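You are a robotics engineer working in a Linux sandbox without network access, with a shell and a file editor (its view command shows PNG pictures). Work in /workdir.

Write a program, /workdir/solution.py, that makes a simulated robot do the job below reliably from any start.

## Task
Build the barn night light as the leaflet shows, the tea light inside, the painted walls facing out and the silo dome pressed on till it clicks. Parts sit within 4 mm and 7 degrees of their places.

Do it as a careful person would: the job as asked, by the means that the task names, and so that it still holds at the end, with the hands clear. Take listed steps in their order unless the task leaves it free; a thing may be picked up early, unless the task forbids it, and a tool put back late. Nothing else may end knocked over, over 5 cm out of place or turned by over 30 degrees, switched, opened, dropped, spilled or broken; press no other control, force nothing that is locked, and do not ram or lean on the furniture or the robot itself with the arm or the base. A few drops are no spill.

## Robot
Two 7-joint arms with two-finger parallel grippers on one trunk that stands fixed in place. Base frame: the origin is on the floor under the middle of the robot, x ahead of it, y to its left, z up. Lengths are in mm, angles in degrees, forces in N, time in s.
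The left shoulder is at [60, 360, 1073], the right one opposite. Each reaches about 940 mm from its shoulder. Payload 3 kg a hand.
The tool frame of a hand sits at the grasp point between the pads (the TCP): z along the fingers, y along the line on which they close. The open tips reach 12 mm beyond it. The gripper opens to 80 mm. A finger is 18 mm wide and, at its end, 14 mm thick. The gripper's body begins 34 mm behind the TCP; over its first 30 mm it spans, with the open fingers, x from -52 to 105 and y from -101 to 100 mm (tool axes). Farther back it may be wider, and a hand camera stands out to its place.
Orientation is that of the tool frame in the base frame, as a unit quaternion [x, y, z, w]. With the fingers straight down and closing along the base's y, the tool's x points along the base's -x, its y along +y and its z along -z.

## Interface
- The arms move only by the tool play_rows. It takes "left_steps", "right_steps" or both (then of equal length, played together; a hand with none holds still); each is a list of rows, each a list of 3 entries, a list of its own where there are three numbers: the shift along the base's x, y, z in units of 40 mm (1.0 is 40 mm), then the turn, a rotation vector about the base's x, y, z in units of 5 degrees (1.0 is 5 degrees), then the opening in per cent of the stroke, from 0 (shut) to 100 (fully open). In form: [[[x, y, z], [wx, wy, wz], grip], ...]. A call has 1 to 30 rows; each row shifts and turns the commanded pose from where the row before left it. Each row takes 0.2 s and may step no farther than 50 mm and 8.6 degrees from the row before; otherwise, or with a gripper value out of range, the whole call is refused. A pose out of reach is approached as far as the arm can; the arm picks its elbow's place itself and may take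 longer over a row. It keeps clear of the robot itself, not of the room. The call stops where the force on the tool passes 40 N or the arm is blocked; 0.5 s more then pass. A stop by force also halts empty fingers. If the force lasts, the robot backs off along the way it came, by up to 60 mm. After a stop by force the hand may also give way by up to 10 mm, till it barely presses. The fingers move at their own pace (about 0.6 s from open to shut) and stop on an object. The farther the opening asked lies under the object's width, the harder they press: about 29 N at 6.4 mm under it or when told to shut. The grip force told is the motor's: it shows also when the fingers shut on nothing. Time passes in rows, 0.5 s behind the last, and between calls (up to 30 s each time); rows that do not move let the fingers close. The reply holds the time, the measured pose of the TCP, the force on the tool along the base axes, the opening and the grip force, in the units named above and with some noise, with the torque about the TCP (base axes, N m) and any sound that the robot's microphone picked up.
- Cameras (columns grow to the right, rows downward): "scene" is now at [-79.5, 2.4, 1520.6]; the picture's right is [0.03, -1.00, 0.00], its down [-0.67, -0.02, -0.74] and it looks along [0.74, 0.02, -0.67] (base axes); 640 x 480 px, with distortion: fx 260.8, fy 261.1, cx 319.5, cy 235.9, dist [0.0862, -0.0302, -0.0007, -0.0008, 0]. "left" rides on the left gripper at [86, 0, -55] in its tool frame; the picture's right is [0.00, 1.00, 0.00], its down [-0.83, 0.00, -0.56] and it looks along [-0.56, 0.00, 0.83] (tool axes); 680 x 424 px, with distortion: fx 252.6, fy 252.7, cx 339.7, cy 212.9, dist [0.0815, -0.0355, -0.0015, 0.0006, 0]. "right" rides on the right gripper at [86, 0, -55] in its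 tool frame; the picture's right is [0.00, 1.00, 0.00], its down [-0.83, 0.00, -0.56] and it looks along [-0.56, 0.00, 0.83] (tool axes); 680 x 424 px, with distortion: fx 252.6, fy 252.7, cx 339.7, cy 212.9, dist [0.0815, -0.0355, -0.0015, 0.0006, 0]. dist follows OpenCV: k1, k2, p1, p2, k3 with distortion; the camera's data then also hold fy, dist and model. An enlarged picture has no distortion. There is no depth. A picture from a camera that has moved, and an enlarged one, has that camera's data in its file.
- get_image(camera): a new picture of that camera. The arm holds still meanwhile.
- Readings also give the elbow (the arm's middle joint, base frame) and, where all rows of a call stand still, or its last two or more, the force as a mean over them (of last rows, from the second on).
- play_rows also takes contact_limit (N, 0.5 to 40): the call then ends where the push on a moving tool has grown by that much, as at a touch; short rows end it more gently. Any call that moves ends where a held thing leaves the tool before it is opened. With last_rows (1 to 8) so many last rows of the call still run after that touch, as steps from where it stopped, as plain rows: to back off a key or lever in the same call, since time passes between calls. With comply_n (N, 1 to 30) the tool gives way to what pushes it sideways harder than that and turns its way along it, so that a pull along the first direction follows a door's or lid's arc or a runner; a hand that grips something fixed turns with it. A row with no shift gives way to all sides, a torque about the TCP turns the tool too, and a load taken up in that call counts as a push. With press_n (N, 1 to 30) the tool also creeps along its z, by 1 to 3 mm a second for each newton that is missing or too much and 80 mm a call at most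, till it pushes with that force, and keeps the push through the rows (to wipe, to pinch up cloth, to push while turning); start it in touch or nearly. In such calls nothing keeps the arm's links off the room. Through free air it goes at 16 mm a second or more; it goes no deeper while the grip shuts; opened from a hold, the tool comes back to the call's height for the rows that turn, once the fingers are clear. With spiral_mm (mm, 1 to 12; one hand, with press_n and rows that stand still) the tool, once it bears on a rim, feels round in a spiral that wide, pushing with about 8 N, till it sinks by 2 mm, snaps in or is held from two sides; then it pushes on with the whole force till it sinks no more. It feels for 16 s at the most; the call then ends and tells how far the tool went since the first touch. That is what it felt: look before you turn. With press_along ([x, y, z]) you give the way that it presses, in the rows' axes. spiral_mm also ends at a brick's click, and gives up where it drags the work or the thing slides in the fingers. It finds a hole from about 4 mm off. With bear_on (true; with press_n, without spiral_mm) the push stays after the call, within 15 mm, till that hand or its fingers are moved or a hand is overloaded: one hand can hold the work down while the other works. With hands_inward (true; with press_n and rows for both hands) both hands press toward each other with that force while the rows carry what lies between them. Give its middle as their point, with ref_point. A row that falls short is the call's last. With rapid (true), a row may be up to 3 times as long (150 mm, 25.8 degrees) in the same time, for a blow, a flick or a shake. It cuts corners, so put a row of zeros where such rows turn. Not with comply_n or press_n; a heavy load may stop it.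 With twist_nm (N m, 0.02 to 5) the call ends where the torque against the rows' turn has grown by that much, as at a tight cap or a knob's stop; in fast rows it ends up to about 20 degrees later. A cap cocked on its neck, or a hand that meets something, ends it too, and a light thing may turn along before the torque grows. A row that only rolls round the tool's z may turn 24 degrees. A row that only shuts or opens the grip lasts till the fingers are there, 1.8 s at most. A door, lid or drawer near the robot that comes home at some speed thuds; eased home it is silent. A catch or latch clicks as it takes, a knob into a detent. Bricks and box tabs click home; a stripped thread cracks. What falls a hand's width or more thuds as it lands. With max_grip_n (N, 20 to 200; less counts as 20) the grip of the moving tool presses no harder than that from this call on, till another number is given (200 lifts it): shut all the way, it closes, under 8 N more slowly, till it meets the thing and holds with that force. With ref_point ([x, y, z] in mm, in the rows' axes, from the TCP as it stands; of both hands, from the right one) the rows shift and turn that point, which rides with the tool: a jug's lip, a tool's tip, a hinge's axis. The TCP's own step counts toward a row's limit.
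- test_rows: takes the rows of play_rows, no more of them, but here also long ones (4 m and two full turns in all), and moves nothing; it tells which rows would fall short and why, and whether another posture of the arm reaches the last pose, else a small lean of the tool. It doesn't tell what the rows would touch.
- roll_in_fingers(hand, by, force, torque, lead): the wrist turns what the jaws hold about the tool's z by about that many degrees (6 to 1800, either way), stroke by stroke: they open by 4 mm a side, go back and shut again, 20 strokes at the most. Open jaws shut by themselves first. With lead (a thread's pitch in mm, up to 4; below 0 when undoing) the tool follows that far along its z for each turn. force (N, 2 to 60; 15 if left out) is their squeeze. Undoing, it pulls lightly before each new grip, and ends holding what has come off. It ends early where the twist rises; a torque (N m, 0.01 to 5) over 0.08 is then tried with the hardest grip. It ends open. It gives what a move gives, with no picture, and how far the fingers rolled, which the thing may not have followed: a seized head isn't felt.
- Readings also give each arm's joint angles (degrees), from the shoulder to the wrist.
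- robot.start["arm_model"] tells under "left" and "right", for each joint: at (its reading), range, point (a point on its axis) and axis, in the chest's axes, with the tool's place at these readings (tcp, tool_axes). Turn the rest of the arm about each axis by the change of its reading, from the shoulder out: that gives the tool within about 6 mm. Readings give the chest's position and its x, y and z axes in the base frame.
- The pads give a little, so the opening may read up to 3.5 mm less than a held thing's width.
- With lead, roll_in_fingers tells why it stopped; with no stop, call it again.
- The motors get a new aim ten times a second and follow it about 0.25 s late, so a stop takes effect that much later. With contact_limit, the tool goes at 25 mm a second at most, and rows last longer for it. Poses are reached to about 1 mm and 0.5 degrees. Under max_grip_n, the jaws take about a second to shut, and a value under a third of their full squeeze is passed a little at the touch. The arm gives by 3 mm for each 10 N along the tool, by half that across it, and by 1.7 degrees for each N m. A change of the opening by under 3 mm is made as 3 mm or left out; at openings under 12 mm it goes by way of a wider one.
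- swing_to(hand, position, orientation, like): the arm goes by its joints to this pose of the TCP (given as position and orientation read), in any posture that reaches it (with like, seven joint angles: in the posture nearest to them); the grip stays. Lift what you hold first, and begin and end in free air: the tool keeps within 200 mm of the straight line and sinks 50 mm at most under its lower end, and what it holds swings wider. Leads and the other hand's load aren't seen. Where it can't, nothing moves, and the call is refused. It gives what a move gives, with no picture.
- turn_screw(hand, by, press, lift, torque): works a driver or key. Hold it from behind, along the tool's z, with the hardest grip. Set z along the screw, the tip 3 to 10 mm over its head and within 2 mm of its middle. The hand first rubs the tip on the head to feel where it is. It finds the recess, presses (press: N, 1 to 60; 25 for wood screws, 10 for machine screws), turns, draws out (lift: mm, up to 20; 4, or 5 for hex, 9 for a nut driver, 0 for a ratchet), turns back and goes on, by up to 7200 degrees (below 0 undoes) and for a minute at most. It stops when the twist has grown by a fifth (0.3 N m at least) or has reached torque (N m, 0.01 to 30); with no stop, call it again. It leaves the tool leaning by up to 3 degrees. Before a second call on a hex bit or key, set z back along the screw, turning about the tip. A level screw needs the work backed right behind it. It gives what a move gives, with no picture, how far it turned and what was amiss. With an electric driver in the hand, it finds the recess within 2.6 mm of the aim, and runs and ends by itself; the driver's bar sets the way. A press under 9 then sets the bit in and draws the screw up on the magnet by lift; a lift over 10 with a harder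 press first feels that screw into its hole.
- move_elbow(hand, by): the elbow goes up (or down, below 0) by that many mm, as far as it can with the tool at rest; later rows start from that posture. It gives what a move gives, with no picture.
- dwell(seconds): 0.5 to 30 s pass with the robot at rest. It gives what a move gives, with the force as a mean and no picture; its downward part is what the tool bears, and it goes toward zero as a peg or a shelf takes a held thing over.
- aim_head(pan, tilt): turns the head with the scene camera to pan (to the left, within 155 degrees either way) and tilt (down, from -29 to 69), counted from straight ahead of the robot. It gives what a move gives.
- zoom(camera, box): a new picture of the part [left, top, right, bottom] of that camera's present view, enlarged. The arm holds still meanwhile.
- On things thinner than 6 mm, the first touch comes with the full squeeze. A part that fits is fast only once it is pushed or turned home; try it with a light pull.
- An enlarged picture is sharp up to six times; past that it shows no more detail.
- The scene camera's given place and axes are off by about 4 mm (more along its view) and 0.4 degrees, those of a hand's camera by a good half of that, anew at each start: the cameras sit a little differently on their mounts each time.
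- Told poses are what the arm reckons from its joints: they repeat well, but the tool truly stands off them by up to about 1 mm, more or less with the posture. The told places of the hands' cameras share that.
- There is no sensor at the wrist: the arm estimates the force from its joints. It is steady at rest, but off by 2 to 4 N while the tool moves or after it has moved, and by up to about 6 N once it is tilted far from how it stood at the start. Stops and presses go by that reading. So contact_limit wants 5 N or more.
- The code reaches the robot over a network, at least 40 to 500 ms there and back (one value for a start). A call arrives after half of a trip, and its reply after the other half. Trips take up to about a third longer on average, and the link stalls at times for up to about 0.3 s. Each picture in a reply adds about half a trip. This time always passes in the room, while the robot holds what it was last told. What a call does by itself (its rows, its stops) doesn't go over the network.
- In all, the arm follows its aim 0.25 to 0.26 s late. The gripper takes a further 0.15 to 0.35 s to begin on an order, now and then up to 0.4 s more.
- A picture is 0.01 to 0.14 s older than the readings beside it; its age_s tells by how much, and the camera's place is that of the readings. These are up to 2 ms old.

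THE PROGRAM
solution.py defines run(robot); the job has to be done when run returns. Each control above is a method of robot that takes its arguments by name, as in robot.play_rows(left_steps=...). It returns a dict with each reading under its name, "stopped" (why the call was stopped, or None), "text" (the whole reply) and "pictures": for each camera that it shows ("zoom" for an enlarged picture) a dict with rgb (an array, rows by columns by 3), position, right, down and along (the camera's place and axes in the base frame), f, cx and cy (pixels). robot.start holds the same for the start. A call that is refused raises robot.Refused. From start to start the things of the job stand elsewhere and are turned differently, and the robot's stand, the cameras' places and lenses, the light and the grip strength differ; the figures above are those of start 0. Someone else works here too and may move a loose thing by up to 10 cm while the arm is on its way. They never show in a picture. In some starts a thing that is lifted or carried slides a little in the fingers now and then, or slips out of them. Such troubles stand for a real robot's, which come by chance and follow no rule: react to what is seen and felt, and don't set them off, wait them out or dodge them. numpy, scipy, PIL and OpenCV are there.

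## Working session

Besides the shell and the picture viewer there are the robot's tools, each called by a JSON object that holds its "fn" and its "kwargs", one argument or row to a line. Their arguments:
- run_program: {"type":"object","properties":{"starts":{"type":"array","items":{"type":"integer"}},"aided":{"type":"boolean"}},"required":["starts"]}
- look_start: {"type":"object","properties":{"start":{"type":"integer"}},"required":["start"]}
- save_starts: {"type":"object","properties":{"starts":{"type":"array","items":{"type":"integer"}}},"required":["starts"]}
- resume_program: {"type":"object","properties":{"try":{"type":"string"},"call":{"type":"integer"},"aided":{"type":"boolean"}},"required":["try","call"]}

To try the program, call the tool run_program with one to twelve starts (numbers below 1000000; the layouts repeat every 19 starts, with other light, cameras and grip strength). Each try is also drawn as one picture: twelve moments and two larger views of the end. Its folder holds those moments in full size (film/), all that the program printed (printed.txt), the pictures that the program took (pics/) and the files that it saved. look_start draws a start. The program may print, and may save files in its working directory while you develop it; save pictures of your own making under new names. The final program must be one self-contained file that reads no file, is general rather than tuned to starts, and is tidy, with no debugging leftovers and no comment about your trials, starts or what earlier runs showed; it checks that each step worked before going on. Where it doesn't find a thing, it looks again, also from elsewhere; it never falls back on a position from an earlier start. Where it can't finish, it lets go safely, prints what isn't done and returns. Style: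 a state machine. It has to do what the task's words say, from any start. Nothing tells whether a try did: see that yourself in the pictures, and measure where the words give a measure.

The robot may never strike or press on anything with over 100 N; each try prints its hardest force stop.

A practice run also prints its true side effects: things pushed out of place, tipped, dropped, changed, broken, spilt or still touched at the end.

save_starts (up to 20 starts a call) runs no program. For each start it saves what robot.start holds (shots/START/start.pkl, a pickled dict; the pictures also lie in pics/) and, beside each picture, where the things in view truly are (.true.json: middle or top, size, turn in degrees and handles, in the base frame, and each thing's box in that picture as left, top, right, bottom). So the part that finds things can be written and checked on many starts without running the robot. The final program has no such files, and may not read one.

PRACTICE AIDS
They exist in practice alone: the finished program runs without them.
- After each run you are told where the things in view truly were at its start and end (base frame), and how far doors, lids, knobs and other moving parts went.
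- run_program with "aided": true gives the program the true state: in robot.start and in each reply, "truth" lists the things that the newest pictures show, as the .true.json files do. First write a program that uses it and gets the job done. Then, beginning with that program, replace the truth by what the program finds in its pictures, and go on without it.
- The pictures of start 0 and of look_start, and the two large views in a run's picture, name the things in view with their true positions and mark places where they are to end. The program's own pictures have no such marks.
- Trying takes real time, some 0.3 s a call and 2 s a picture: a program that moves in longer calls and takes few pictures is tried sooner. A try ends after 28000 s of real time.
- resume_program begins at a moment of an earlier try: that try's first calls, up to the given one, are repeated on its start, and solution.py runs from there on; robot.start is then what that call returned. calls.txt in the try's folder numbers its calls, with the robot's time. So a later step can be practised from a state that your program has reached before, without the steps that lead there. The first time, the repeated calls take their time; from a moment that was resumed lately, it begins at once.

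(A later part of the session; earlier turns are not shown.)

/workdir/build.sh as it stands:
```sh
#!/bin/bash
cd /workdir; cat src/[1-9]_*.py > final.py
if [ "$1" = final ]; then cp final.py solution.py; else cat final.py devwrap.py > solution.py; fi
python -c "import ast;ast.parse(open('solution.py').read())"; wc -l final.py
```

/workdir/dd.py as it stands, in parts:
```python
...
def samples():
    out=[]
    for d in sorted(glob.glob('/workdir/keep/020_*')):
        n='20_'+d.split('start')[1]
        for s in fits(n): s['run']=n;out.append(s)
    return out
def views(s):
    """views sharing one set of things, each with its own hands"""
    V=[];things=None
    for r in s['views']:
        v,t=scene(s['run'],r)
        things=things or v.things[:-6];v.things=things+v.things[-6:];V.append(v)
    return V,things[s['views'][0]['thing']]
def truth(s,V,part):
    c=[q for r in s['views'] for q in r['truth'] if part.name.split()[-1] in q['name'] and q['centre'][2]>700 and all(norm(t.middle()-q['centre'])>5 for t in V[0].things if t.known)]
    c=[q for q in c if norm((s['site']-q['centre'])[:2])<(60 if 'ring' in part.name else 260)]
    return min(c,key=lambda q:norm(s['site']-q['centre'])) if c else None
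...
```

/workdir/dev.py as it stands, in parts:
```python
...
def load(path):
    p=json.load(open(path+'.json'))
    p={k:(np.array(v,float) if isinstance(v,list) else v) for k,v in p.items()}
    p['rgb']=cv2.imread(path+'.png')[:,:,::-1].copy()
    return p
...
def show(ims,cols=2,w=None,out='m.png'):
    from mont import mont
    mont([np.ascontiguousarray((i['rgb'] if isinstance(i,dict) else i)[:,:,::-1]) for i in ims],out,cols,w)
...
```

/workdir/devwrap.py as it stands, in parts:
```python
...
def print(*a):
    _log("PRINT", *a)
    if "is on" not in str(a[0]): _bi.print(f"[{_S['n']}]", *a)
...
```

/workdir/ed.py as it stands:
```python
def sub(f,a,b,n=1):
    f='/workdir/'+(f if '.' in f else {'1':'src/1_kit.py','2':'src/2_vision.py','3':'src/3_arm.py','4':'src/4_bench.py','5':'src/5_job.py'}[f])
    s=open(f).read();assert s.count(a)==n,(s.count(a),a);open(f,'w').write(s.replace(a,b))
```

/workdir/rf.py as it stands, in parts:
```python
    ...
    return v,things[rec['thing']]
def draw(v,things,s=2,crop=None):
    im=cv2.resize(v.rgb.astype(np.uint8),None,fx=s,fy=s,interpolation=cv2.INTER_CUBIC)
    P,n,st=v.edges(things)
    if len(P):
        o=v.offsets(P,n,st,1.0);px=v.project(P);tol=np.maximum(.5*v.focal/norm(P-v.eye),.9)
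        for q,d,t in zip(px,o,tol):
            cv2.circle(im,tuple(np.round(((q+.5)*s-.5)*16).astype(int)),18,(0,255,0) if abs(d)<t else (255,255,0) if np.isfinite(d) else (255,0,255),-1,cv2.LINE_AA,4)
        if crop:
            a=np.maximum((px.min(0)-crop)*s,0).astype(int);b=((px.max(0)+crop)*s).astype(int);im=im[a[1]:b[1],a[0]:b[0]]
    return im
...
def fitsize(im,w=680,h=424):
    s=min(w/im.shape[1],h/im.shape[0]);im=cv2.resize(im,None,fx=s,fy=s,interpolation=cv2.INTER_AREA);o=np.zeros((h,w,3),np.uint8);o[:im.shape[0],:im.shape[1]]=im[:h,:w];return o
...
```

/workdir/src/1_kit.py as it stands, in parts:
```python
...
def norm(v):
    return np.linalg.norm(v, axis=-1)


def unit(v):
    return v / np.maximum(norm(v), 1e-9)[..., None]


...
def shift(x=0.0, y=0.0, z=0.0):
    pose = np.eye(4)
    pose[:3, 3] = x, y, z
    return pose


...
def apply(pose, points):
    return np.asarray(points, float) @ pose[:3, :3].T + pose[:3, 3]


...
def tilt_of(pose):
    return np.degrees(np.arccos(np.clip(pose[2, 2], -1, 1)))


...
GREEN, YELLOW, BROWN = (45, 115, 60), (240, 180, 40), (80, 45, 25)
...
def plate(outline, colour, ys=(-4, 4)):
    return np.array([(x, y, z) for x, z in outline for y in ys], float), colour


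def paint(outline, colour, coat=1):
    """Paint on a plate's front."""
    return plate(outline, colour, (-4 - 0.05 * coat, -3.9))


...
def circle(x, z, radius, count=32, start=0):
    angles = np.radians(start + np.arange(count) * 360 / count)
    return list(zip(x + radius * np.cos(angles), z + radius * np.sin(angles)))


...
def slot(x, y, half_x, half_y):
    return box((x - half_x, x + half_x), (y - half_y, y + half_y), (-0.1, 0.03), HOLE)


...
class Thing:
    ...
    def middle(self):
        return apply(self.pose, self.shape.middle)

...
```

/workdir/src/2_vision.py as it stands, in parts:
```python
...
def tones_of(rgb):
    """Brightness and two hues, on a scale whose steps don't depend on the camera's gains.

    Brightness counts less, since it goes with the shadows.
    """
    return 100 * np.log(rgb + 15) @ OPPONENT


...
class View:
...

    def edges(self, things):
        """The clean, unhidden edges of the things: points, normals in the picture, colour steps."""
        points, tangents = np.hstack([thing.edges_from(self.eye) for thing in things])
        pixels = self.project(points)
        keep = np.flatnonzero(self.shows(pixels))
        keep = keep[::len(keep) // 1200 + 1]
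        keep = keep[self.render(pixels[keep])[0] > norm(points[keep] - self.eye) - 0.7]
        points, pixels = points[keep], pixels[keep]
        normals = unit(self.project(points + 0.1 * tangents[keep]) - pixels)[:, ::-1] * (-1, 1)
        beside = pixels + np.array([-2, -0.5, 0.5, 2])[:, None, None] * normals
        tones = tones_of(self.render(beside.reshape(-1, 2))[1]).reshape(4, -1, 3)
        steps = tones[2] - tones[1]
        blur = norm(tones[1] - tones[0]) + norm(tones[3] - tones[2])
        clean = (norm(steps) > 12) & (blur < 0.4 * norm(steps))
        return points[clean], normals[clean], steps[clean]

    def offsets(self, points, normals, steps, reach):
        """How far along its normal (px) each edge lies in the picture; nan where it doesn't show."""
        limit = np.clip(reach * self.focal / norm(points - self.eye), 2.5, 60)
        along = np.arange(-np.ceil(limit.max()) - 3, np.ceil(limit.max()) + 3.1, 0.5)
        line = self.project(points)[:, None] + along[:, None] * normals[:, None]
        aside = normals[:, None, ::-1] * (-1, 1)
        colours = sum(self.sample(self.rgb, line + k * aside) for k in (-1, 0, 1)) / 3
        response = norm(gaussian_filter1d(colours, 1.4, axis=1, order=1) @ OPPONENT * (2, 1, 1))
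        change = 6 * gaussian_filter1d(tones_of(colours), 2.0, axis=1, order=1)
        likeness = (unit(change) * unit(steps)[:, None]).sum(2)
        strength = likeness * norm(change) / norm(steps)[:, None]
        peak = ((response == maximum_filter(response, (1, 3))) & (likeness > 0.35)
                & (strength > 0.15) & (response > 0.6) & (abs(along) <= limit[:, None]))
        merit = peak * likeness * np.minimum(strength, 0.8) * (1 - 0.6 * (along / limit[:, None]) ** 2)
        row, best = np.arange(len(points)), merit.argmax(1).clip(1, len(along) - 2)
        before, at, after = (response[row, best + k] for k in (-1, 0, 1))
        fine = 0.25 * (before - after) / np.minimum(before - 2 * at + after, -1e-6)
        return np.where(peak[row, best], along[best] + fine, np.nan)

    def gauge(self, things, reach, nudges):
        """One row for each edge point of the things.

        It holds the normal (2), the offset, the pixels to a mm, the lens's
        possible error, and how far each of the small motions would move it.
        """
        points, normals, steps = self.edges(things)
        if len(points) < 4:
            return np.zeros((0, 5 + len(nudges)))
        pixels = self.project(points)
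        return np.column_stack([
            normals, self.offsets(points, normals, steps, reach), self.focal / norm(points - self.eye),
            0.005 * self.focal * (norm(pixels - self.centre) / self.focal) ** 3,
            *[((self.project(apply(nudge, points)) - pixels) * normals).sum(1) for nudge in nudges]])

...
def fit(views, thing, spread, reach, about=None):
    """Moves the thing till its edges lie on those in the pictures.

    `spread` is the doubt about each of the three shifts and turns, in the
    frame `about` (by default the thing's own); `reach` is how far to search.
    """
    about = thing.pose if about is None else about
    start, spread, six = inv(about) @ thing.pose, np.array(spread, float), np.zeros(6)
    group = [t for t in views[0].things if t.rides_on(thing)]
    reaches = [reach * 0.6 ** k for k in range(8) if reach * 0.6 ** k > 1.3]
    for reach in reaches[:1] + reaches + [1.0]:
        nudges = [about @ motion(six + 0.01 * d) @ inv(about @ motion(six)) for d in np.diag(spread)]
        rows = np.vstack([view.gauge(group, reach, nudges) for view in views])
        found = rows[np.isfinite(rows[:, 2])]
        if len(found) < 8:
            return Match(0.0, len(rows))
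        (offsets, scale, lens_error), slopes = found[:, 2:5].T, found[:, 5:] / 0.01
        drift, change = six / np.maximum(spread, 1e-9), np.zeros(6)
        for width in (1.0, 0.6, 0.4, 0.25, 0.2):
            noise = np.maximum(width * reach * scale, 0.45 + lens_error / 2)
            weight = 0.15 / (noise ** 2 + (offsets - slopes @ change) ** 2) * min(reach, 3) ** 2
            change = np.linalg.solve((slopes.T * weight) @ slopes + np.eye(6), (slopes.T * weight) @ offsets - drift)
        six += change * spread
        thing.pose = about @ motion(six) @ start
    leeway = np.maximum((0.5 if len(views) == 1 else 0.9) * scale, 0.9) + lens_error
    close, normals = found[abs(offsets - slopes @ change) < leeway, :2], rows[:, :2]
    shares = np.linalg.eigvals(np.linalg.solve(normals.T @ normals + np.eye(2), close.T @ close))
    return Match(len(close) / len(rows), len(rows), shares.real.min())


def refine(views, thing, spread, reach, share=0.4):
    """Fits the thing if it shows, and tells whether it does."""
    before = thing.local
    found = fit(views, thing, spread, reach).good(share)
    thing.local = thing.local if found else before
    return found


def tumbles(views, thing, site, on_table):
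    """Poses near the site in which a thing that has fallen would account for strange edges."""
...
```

View /workdir/m.png

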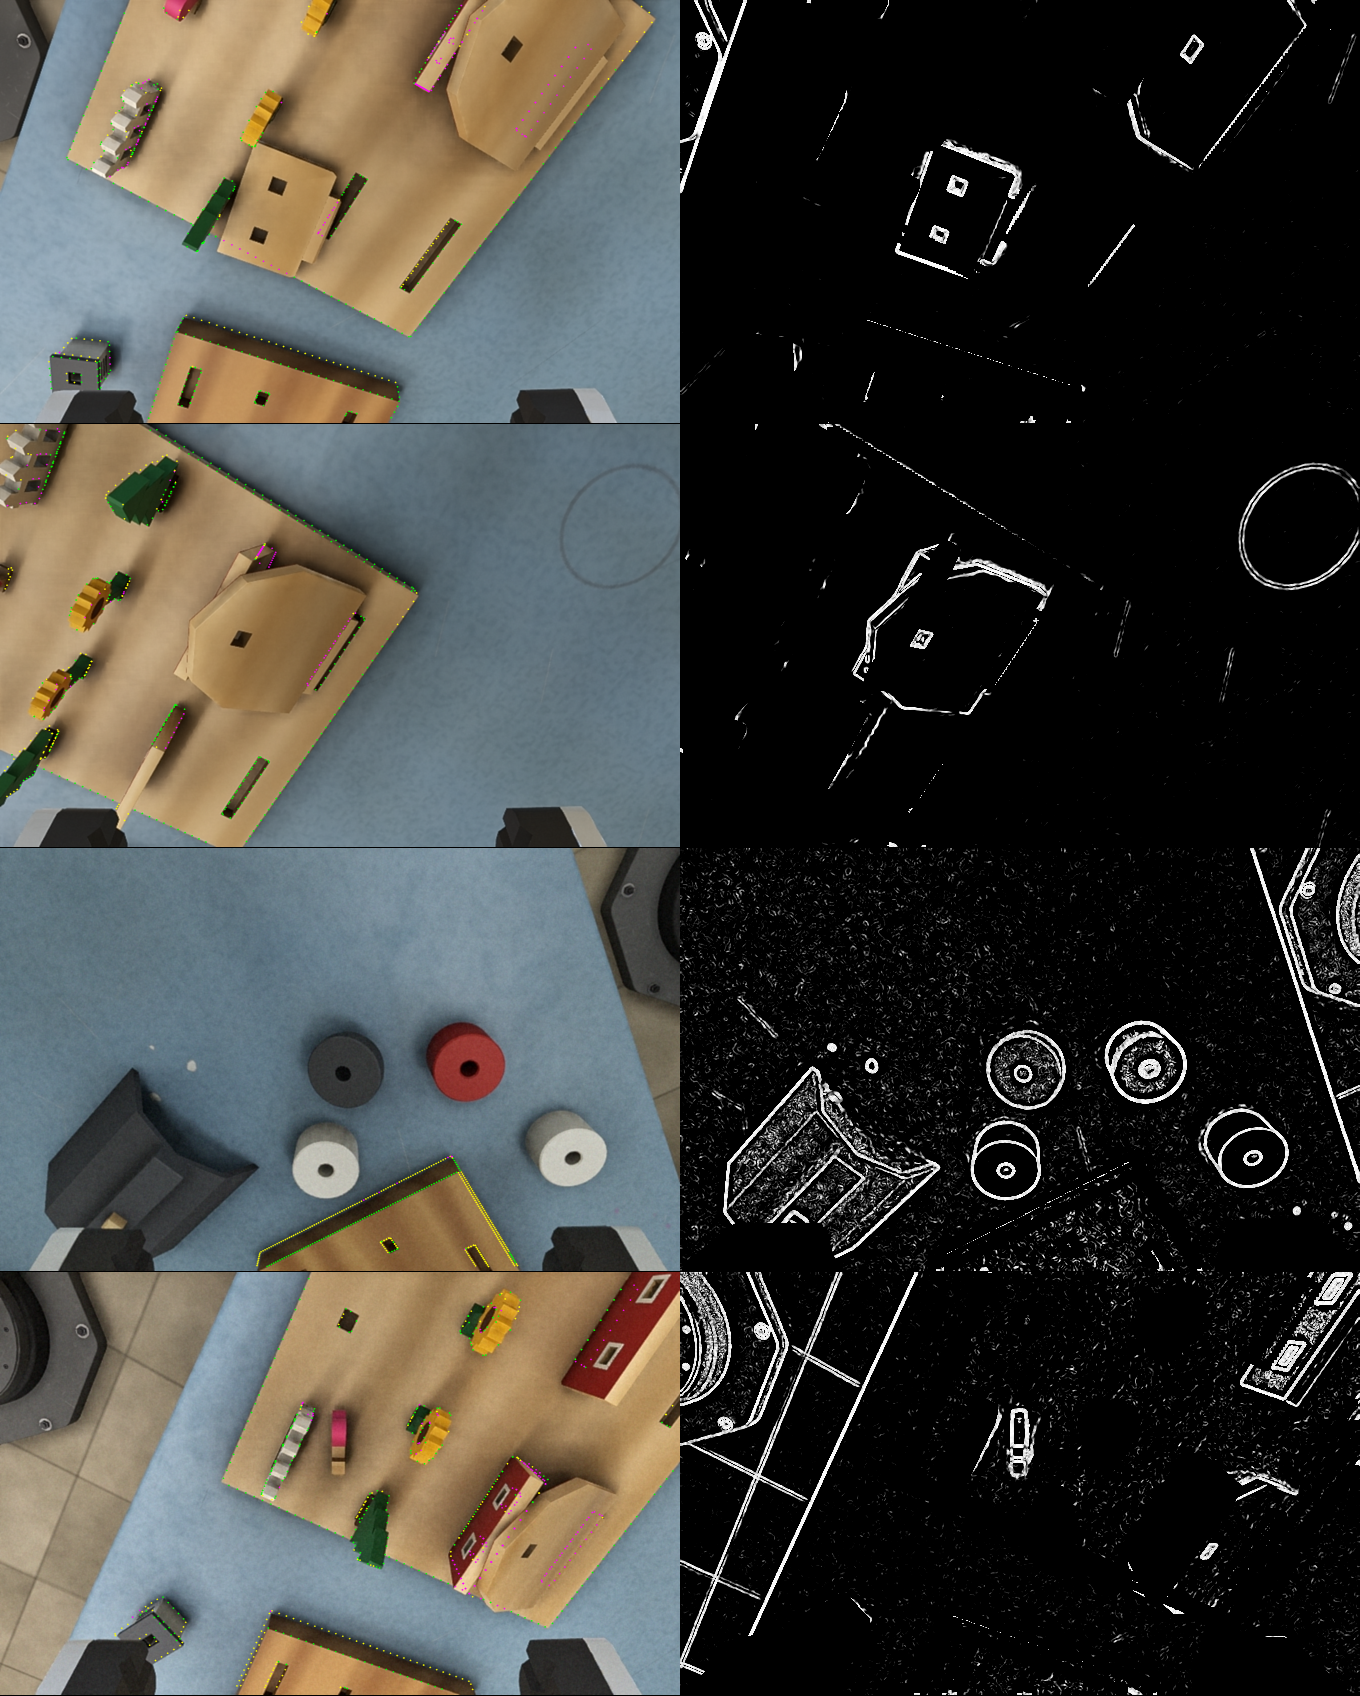

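```bash
cd /workdir; export OMP_NUM_THREADS=1; python - <<'E'
from ed import sub
sub('2','''        (down, right), soft = (np.gradient(cv2.GaussianBlur(tones_of(self.rgb), (0, 0), blur), axis=(0, 1))
                               for blur in (1.0, 3.0))
        steepest = np.hypot(norm(down), norm(right)) + 1e-6
''','''        down, right = np.gradient(cv2.GaussianBlur(tones_of(self.rgb), (0, 0), 1.2), axis=(0, 1))
        steepest = np.hypot(norm(down), norm(right)) + 1e-6
        grain = cv2.medianBlur(np.uint8(100 * np.minimum(steepest, 1.2)), 17) / 100
''')
sub('2','np.clip(1.5 * (steepest - np.hypot(*norm(soft)) - 0.5), 0, 1)','np.clip(2 * (steepest - 2.2 * grain - 0.2), 0, 1)')
sub('1','paint(circle(0, 42, 6.5, 16), BROWN))','plate(circle(0, 42, 6.5, 16), BROWN, (-4.05, 4.05)))')
sub('1','''BIRCH), slot(0, -100, 5.2, 4.2),
    *[slot(side * x, y, half, 4.2) for side in (-1, 1) for x, y, half in
      [(64, 105.5, 30.2), (64, 35, 24.2), (100, -35, 9.2), (32, -35, 6.2), (82, -100, 19.2)]])''','''BIRCH), slot(0, -100, 5.6, 4.6),
    *[slot(side * x, y, half, 4.6) for side in (-1, 1) for x, y, half in
      [(64, 105.5, 30.6), (64, 35, 24.6), (100, -35, 9.6), (32, -35, 6.6), (82, -100, 19.6)]])''')
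E
./build.sh
cat > tl.py <<'E'
# test locate on the drop samples
from dd import *
import multiprocessing as mp,time
cv2.setNumThreads(1)
S=samples()
def on_table(p): return p[...,0]-545
def one(i):
    s=S[i];V,part=views(s);q=truth(s,V,part);t0=time.time()
    for t in V[0].things[:2]: refine(V,t,(2,2,0,0,0,.5),3)
    C=tumbles(V,part,s['site'],on_table);t1=time.time();res=[]
    for k,P in enumerate(C[:12]):
        part.local=P;m=fit(V,part,(4,4,5,10,10,8),6,shift(*part.middle()))
        res.append(((m.share-.4)*m.count,k,m,part.local))
    res.sort(key=lambda r:-r[0]);sc,k,m,part.local=res[0]
    e=norm(part.middle()-q['centre']) if q else np.nan
    near=[k for k,P in enumerate(C) if q and norm(apply(P,part.shape.middle)-q['centre'])<12 and abs(tilt_of(P)-q['tilt'])<20][:2]
    return i,part.local,f"{i} {part.name.split()[-1]} k{k} sh{m.share:.2f}/{m.count} err {e:.1f} tilt {tilt_of(part.local):.0f}/{q['tilt'] if q else '?'} near{near} t {t1-t0:.0f}+{time.time()-t1:.0f}",(q is None or e<2 and abs(tilt_of(part.local)-q['tilt'])<3) and m.share>.5
if __name__=='__main__':
    I=[int(a) for a in sys.argv[1:] if a.isdigit()] or [i for i,s in enumerate(S) if (s['name'].split()[-1] in 'gable wall pine sunflower heart fence')!=('loose' in sys.argv)]
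    with mp.Pool(2) as P: R=P.map(one,I,1)
    for r in R:
        if not r[3] or 'v' in sys.argv: print(r[2])
    print(sum(r[3] for r in R),'of',len(R));pickle.dump(R,open('data/tl.pkl','wb'))
E
time python tl.py v
```

```text
1589 final.py
0 gable k0 sh0.86/1185 err 1.3 tilt 0/0 near[0, 1] t 4+3
1 sunflower k0 sh0.80/341 err 1.3 tilt 0/1 near[0, 1] t 5+1
2 pine k2 sh0.93/320 err 1.0 tilt 1/0 near[2, 3] t 4+1
3 fence k2 sh0.95/870 err 1.5 tilt 90/90 near[0, 1] t 4+2
8 gable k0 sh0.85/1415 err 1.2 tilt 0/0 near[0, 1] t 2+3
9 wall k4 sh0.87/924 err 1.0 tilt 0/0 near[4, 5] t 5+1
10 heart k4 sh0.98/188 err 1.5 tilt 1/0 near[4, 5] t 3+1
11 sunflower k0 sh0.74/336 err 1.0 tilt 0/0 near[0, 1] t 5+1
12 pine k8 sh0.84/690 err 1.1 tilt 90/90 near[0, 1] t 4+1
13 fence k2 sh0.90/655 err 1.9 tilt 90/90 near[0, 1] t 3+1
21 gable k0 sh0.92/1498 err 1.4 tilt 0/0 near[0, 1] t 4+3
22 wall k3 sh0.94/1350 err 1.5 tilt 90/90 near[0, 1] t 4+2
23 heart k9 sh0.34/90 err 172.9 tilt 1/0 near[16, 25] t 3+0
24 sunflower k1 sh0.80/271 err 1.0 tilt 0/0 near[0, 1] t 4+1
25 pine k8 sh0.92/311 err 1.0 tilt 0/1 near[8, 10] t 4+1
26 fence k9 sh0.52/897 err 15.3 tilt 90/90 near[] t 3+1
34 gable k0 sh0.77/1462 err 2.1 tilt 0/0 near[0, 1] t 3+3
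35 wall k1 sh0.87/882 err 1.0 tilt 8/9 near[0, 1] t 4+2
36 heart k8 sh0.89/277 err 1.3 tilt 90/90 near[0, 1] t 3+1
37 sunflower k0 sh0.82/519 err 1.1 tilt 90/90 near[0, 1] t 5+1
38 pine k7 sh0.24/197 err 167.3 tilt 11/0 near[13, 17] t 5+1
39 fence k2 sh0.30/339 err nan tilt 11/? near[] t 4+1
43 gable k3 sh0.60/436 err 18.8 tilt 72/52 near[0, 1] t 3+2
44 wall k1 sh0.69/464 err 1.1 tilt 89/90 near[0, 1] t 5+1
45 heart k1 sh0.96/189 err 1.3 tilt 1/0 near[1, 4] t 4+1
46 sunflower k1 sh0.88/276 err 0.4 tilt 8/9 near[1, 3] t 4+1
47 pine k0 sh0.83/674 err 0.6 tilt 90/90 near[0, 1] t 4+1
48 fence k3 sh0.97/801 err 1.0 tilt 90/90 near[0, 1] t 4+1
55 gable k0 sh0.85/1888 err 1.7 tilt 90/90 near[0, 1] t 6+1
56 wall k0 sh0.94/945 err 1.5 tilt 9/9 near[0, 1] t 4+2
57 heart k2 sh0.89/276 err 0.9 tilt 91/90 near[0, 1] t 4+1
58 sunflower k7 sh0.88/513 err 0.9 tilt 90/90 near[0, 1] t 5+1
59 pine k3 sh0.98/317 err 1.0 tilt 0/0 near[3, 14] t 4+0
60 fence k4 sh0.86/864 err 1.2 tilt 90/90 near[0, 1] t 4+2
68 gable k0 sh0.92/1263 err 1.2 tilt 72/72 near[0, 1] t 4+3
69 wall k3 sh0.92/897 err 1.3 tilt 0/0 near[0, 2] t 4+1
70 heart k2 sh0.90/344 err 1.6 tilt 91/90 near[0, 1] t 5+1
71 sunflower k0 sh0.81/288 err 2.0 tilt 0/0 near[0, 1] t 5+1
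72 pine k0 sh0.96/681 err 1.9 tilt 91/90 near[0, 1] t 5+1
73 fence k0 sh0.66/530 err 1.7 tilt 1/0 near[0, 1] t 4+1
81 gable k3 sh0.74/216 err 8.2 tilt 39/52 near[3, 10] t 4+2
82 wall k6 sh0.84/885 err 0.7 tilt 0/0 near[0, 1] t 5+2
83 heart k0 sh0.81/215 err 1.1 tilt 78/78 near[0, 1] t 4+1
84 sunflower k1 sh0.76/336 err 1.2 tilt 0/0 near[0, 1] t 4+1
85 pine k9 sh0.93/696 err 1.4 tilt 90/90 near[0, 1] t 4+1
86 fence k0 sh0.71/531 err 1.0 tilt 0/0 near[0, 1] t 4+1
38 of 46
real	2m7.561s
user	4m2.560s
sys	0m1.815s
```

```bash
cd /workdir; export OMP_NUM_THREADS=1; cat > tv.py <<'E'
# show located results: tv.py i j ...
from dd import *
S=samples();R={r[0]:r for r in pickle.load(open('data/tl.pkl','rb'))};ims=[]
for i in map(int,sys.argv[1:]):
    V,part=views(S[i]);r=R[i]
    if len(r)>4:
        for t,l in zip(V[0].things,r[4]): t.local=l
    part.local=r[1]
    for v in (V+V)[:3]: ims.append(fitsize(draw(v,[part],2,25),440,340))
show(ims,3)
E
python tv.py 43 81 26
```

```text
(no output)
```

View /workdir/m.png

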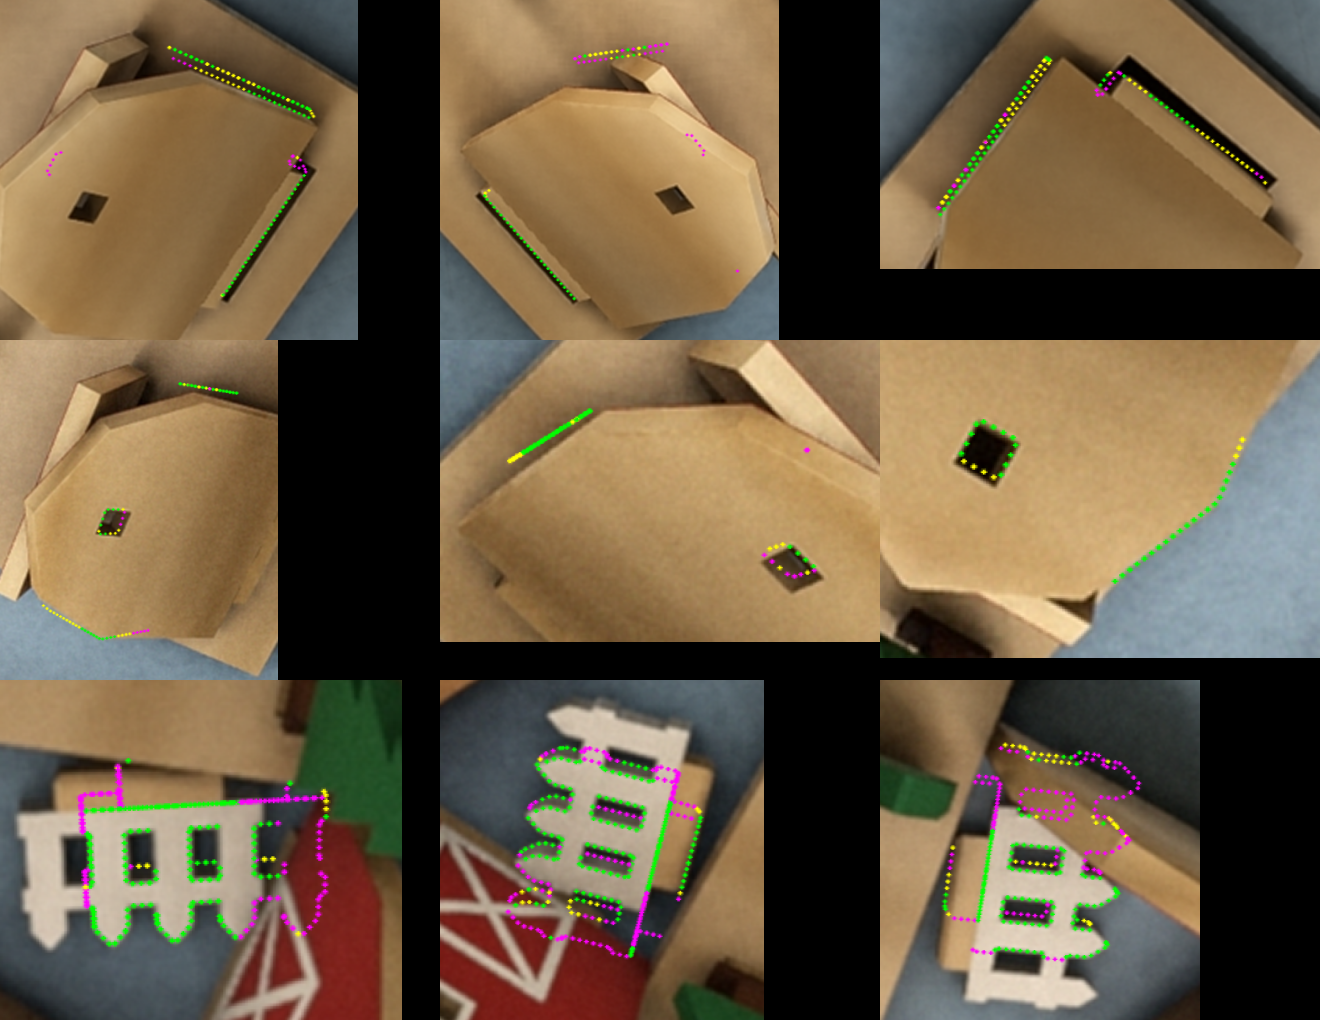

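```bash
cd /workdir; export OMP_NUM_THREADS=1; python - <<'E'
from ed import sub
sub('2','''    def edges(self, things):
        """The clean, unhidden edges of the things: points, normals in the picture, colour steps."""
''','''    def edges(self, things, faint=False):
        """The clean, unhidden edges of the things: points, normals in the picture, colour steps.

        With `faint`, edges between like colours count too; their step is unknown and given as zero.
        """
''')
sub('2','''        clean = (norm(steps) > 12) & (blur < 0.4 * norm(steps))
''','''        clean = (norm(steps) > 12) & (blur < 0.4 * norm(steps))
        unknown = faint & (norm(steps * (1, 4, 4)) < 24) & (blur < 6)
        steps[unknown], clean[unknown] = 0, True
''')
sub('2','''        likeness = (unit(change) * unit(steps)[:, None]).sum(2)
        strength = likeness * norm(change) / norm(steps)[:, None]
''','''        expected = norm(steps)[:, None]
        likeness = np.where(expected, (unit(change) * unit(steps)[:, None]).sum(2), 1)
        sharpness = (response - 1.2 * gaussian_filter1d(response, 6, axis=1)) / 1.2
        strength = np.where(expected, likeness * norm(change) / (expected + 1e-9), sharpness)
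''')
sub('2','def gauge(self, things, reach, nudges):','def gauge(self, things, reach, nudges, faint):')
sub('2','points, normals, steps = self.edges(things)\n        if len','points, normals, steps = self.edges(things, faint)\n        if len')
sub('2','view.gauge(group, reach, nudges)','view.gauge(group, reach, nudges, len(views) > 1)')
sub('rf.py','def draw(v,things,s=2,crop=None):','def draw(v,things,s=2,crop=None,faint=False):')
sub('rf.py','v.edges(things)','v.edges(things,faint)')
sub('tv.py','2,25)','2,25,True)')
E
./build.sh; python tl.py v 43 81 44 34 82 83; python tv.py 43 81 44
```

```text
1596 final.py
43 gable k0 sh0.90/1115 err 1.0 tilt 52/52 near[0, 1] t 3+3
81 gable k3 sh0.92/1025 err 0.6 tilt 52/52 near[3, 9] t 4+2
44 wall k1 sh0.75/698 err 0.7 tilt 90/90 near[0, 1] t 5+1
34 gable k0 sh0.81/1690 err 2.1 tilt 0/0 near[0, 1] t 2+3
82 wall k0 sh0.91/1155 err 0.6 tilt 0/0 near[0, 1] t 5+2
83 heart k0 sh0.81/344 err 1.0 tilt 78/78 near[0, 1] t 4+1
5 of 6
```

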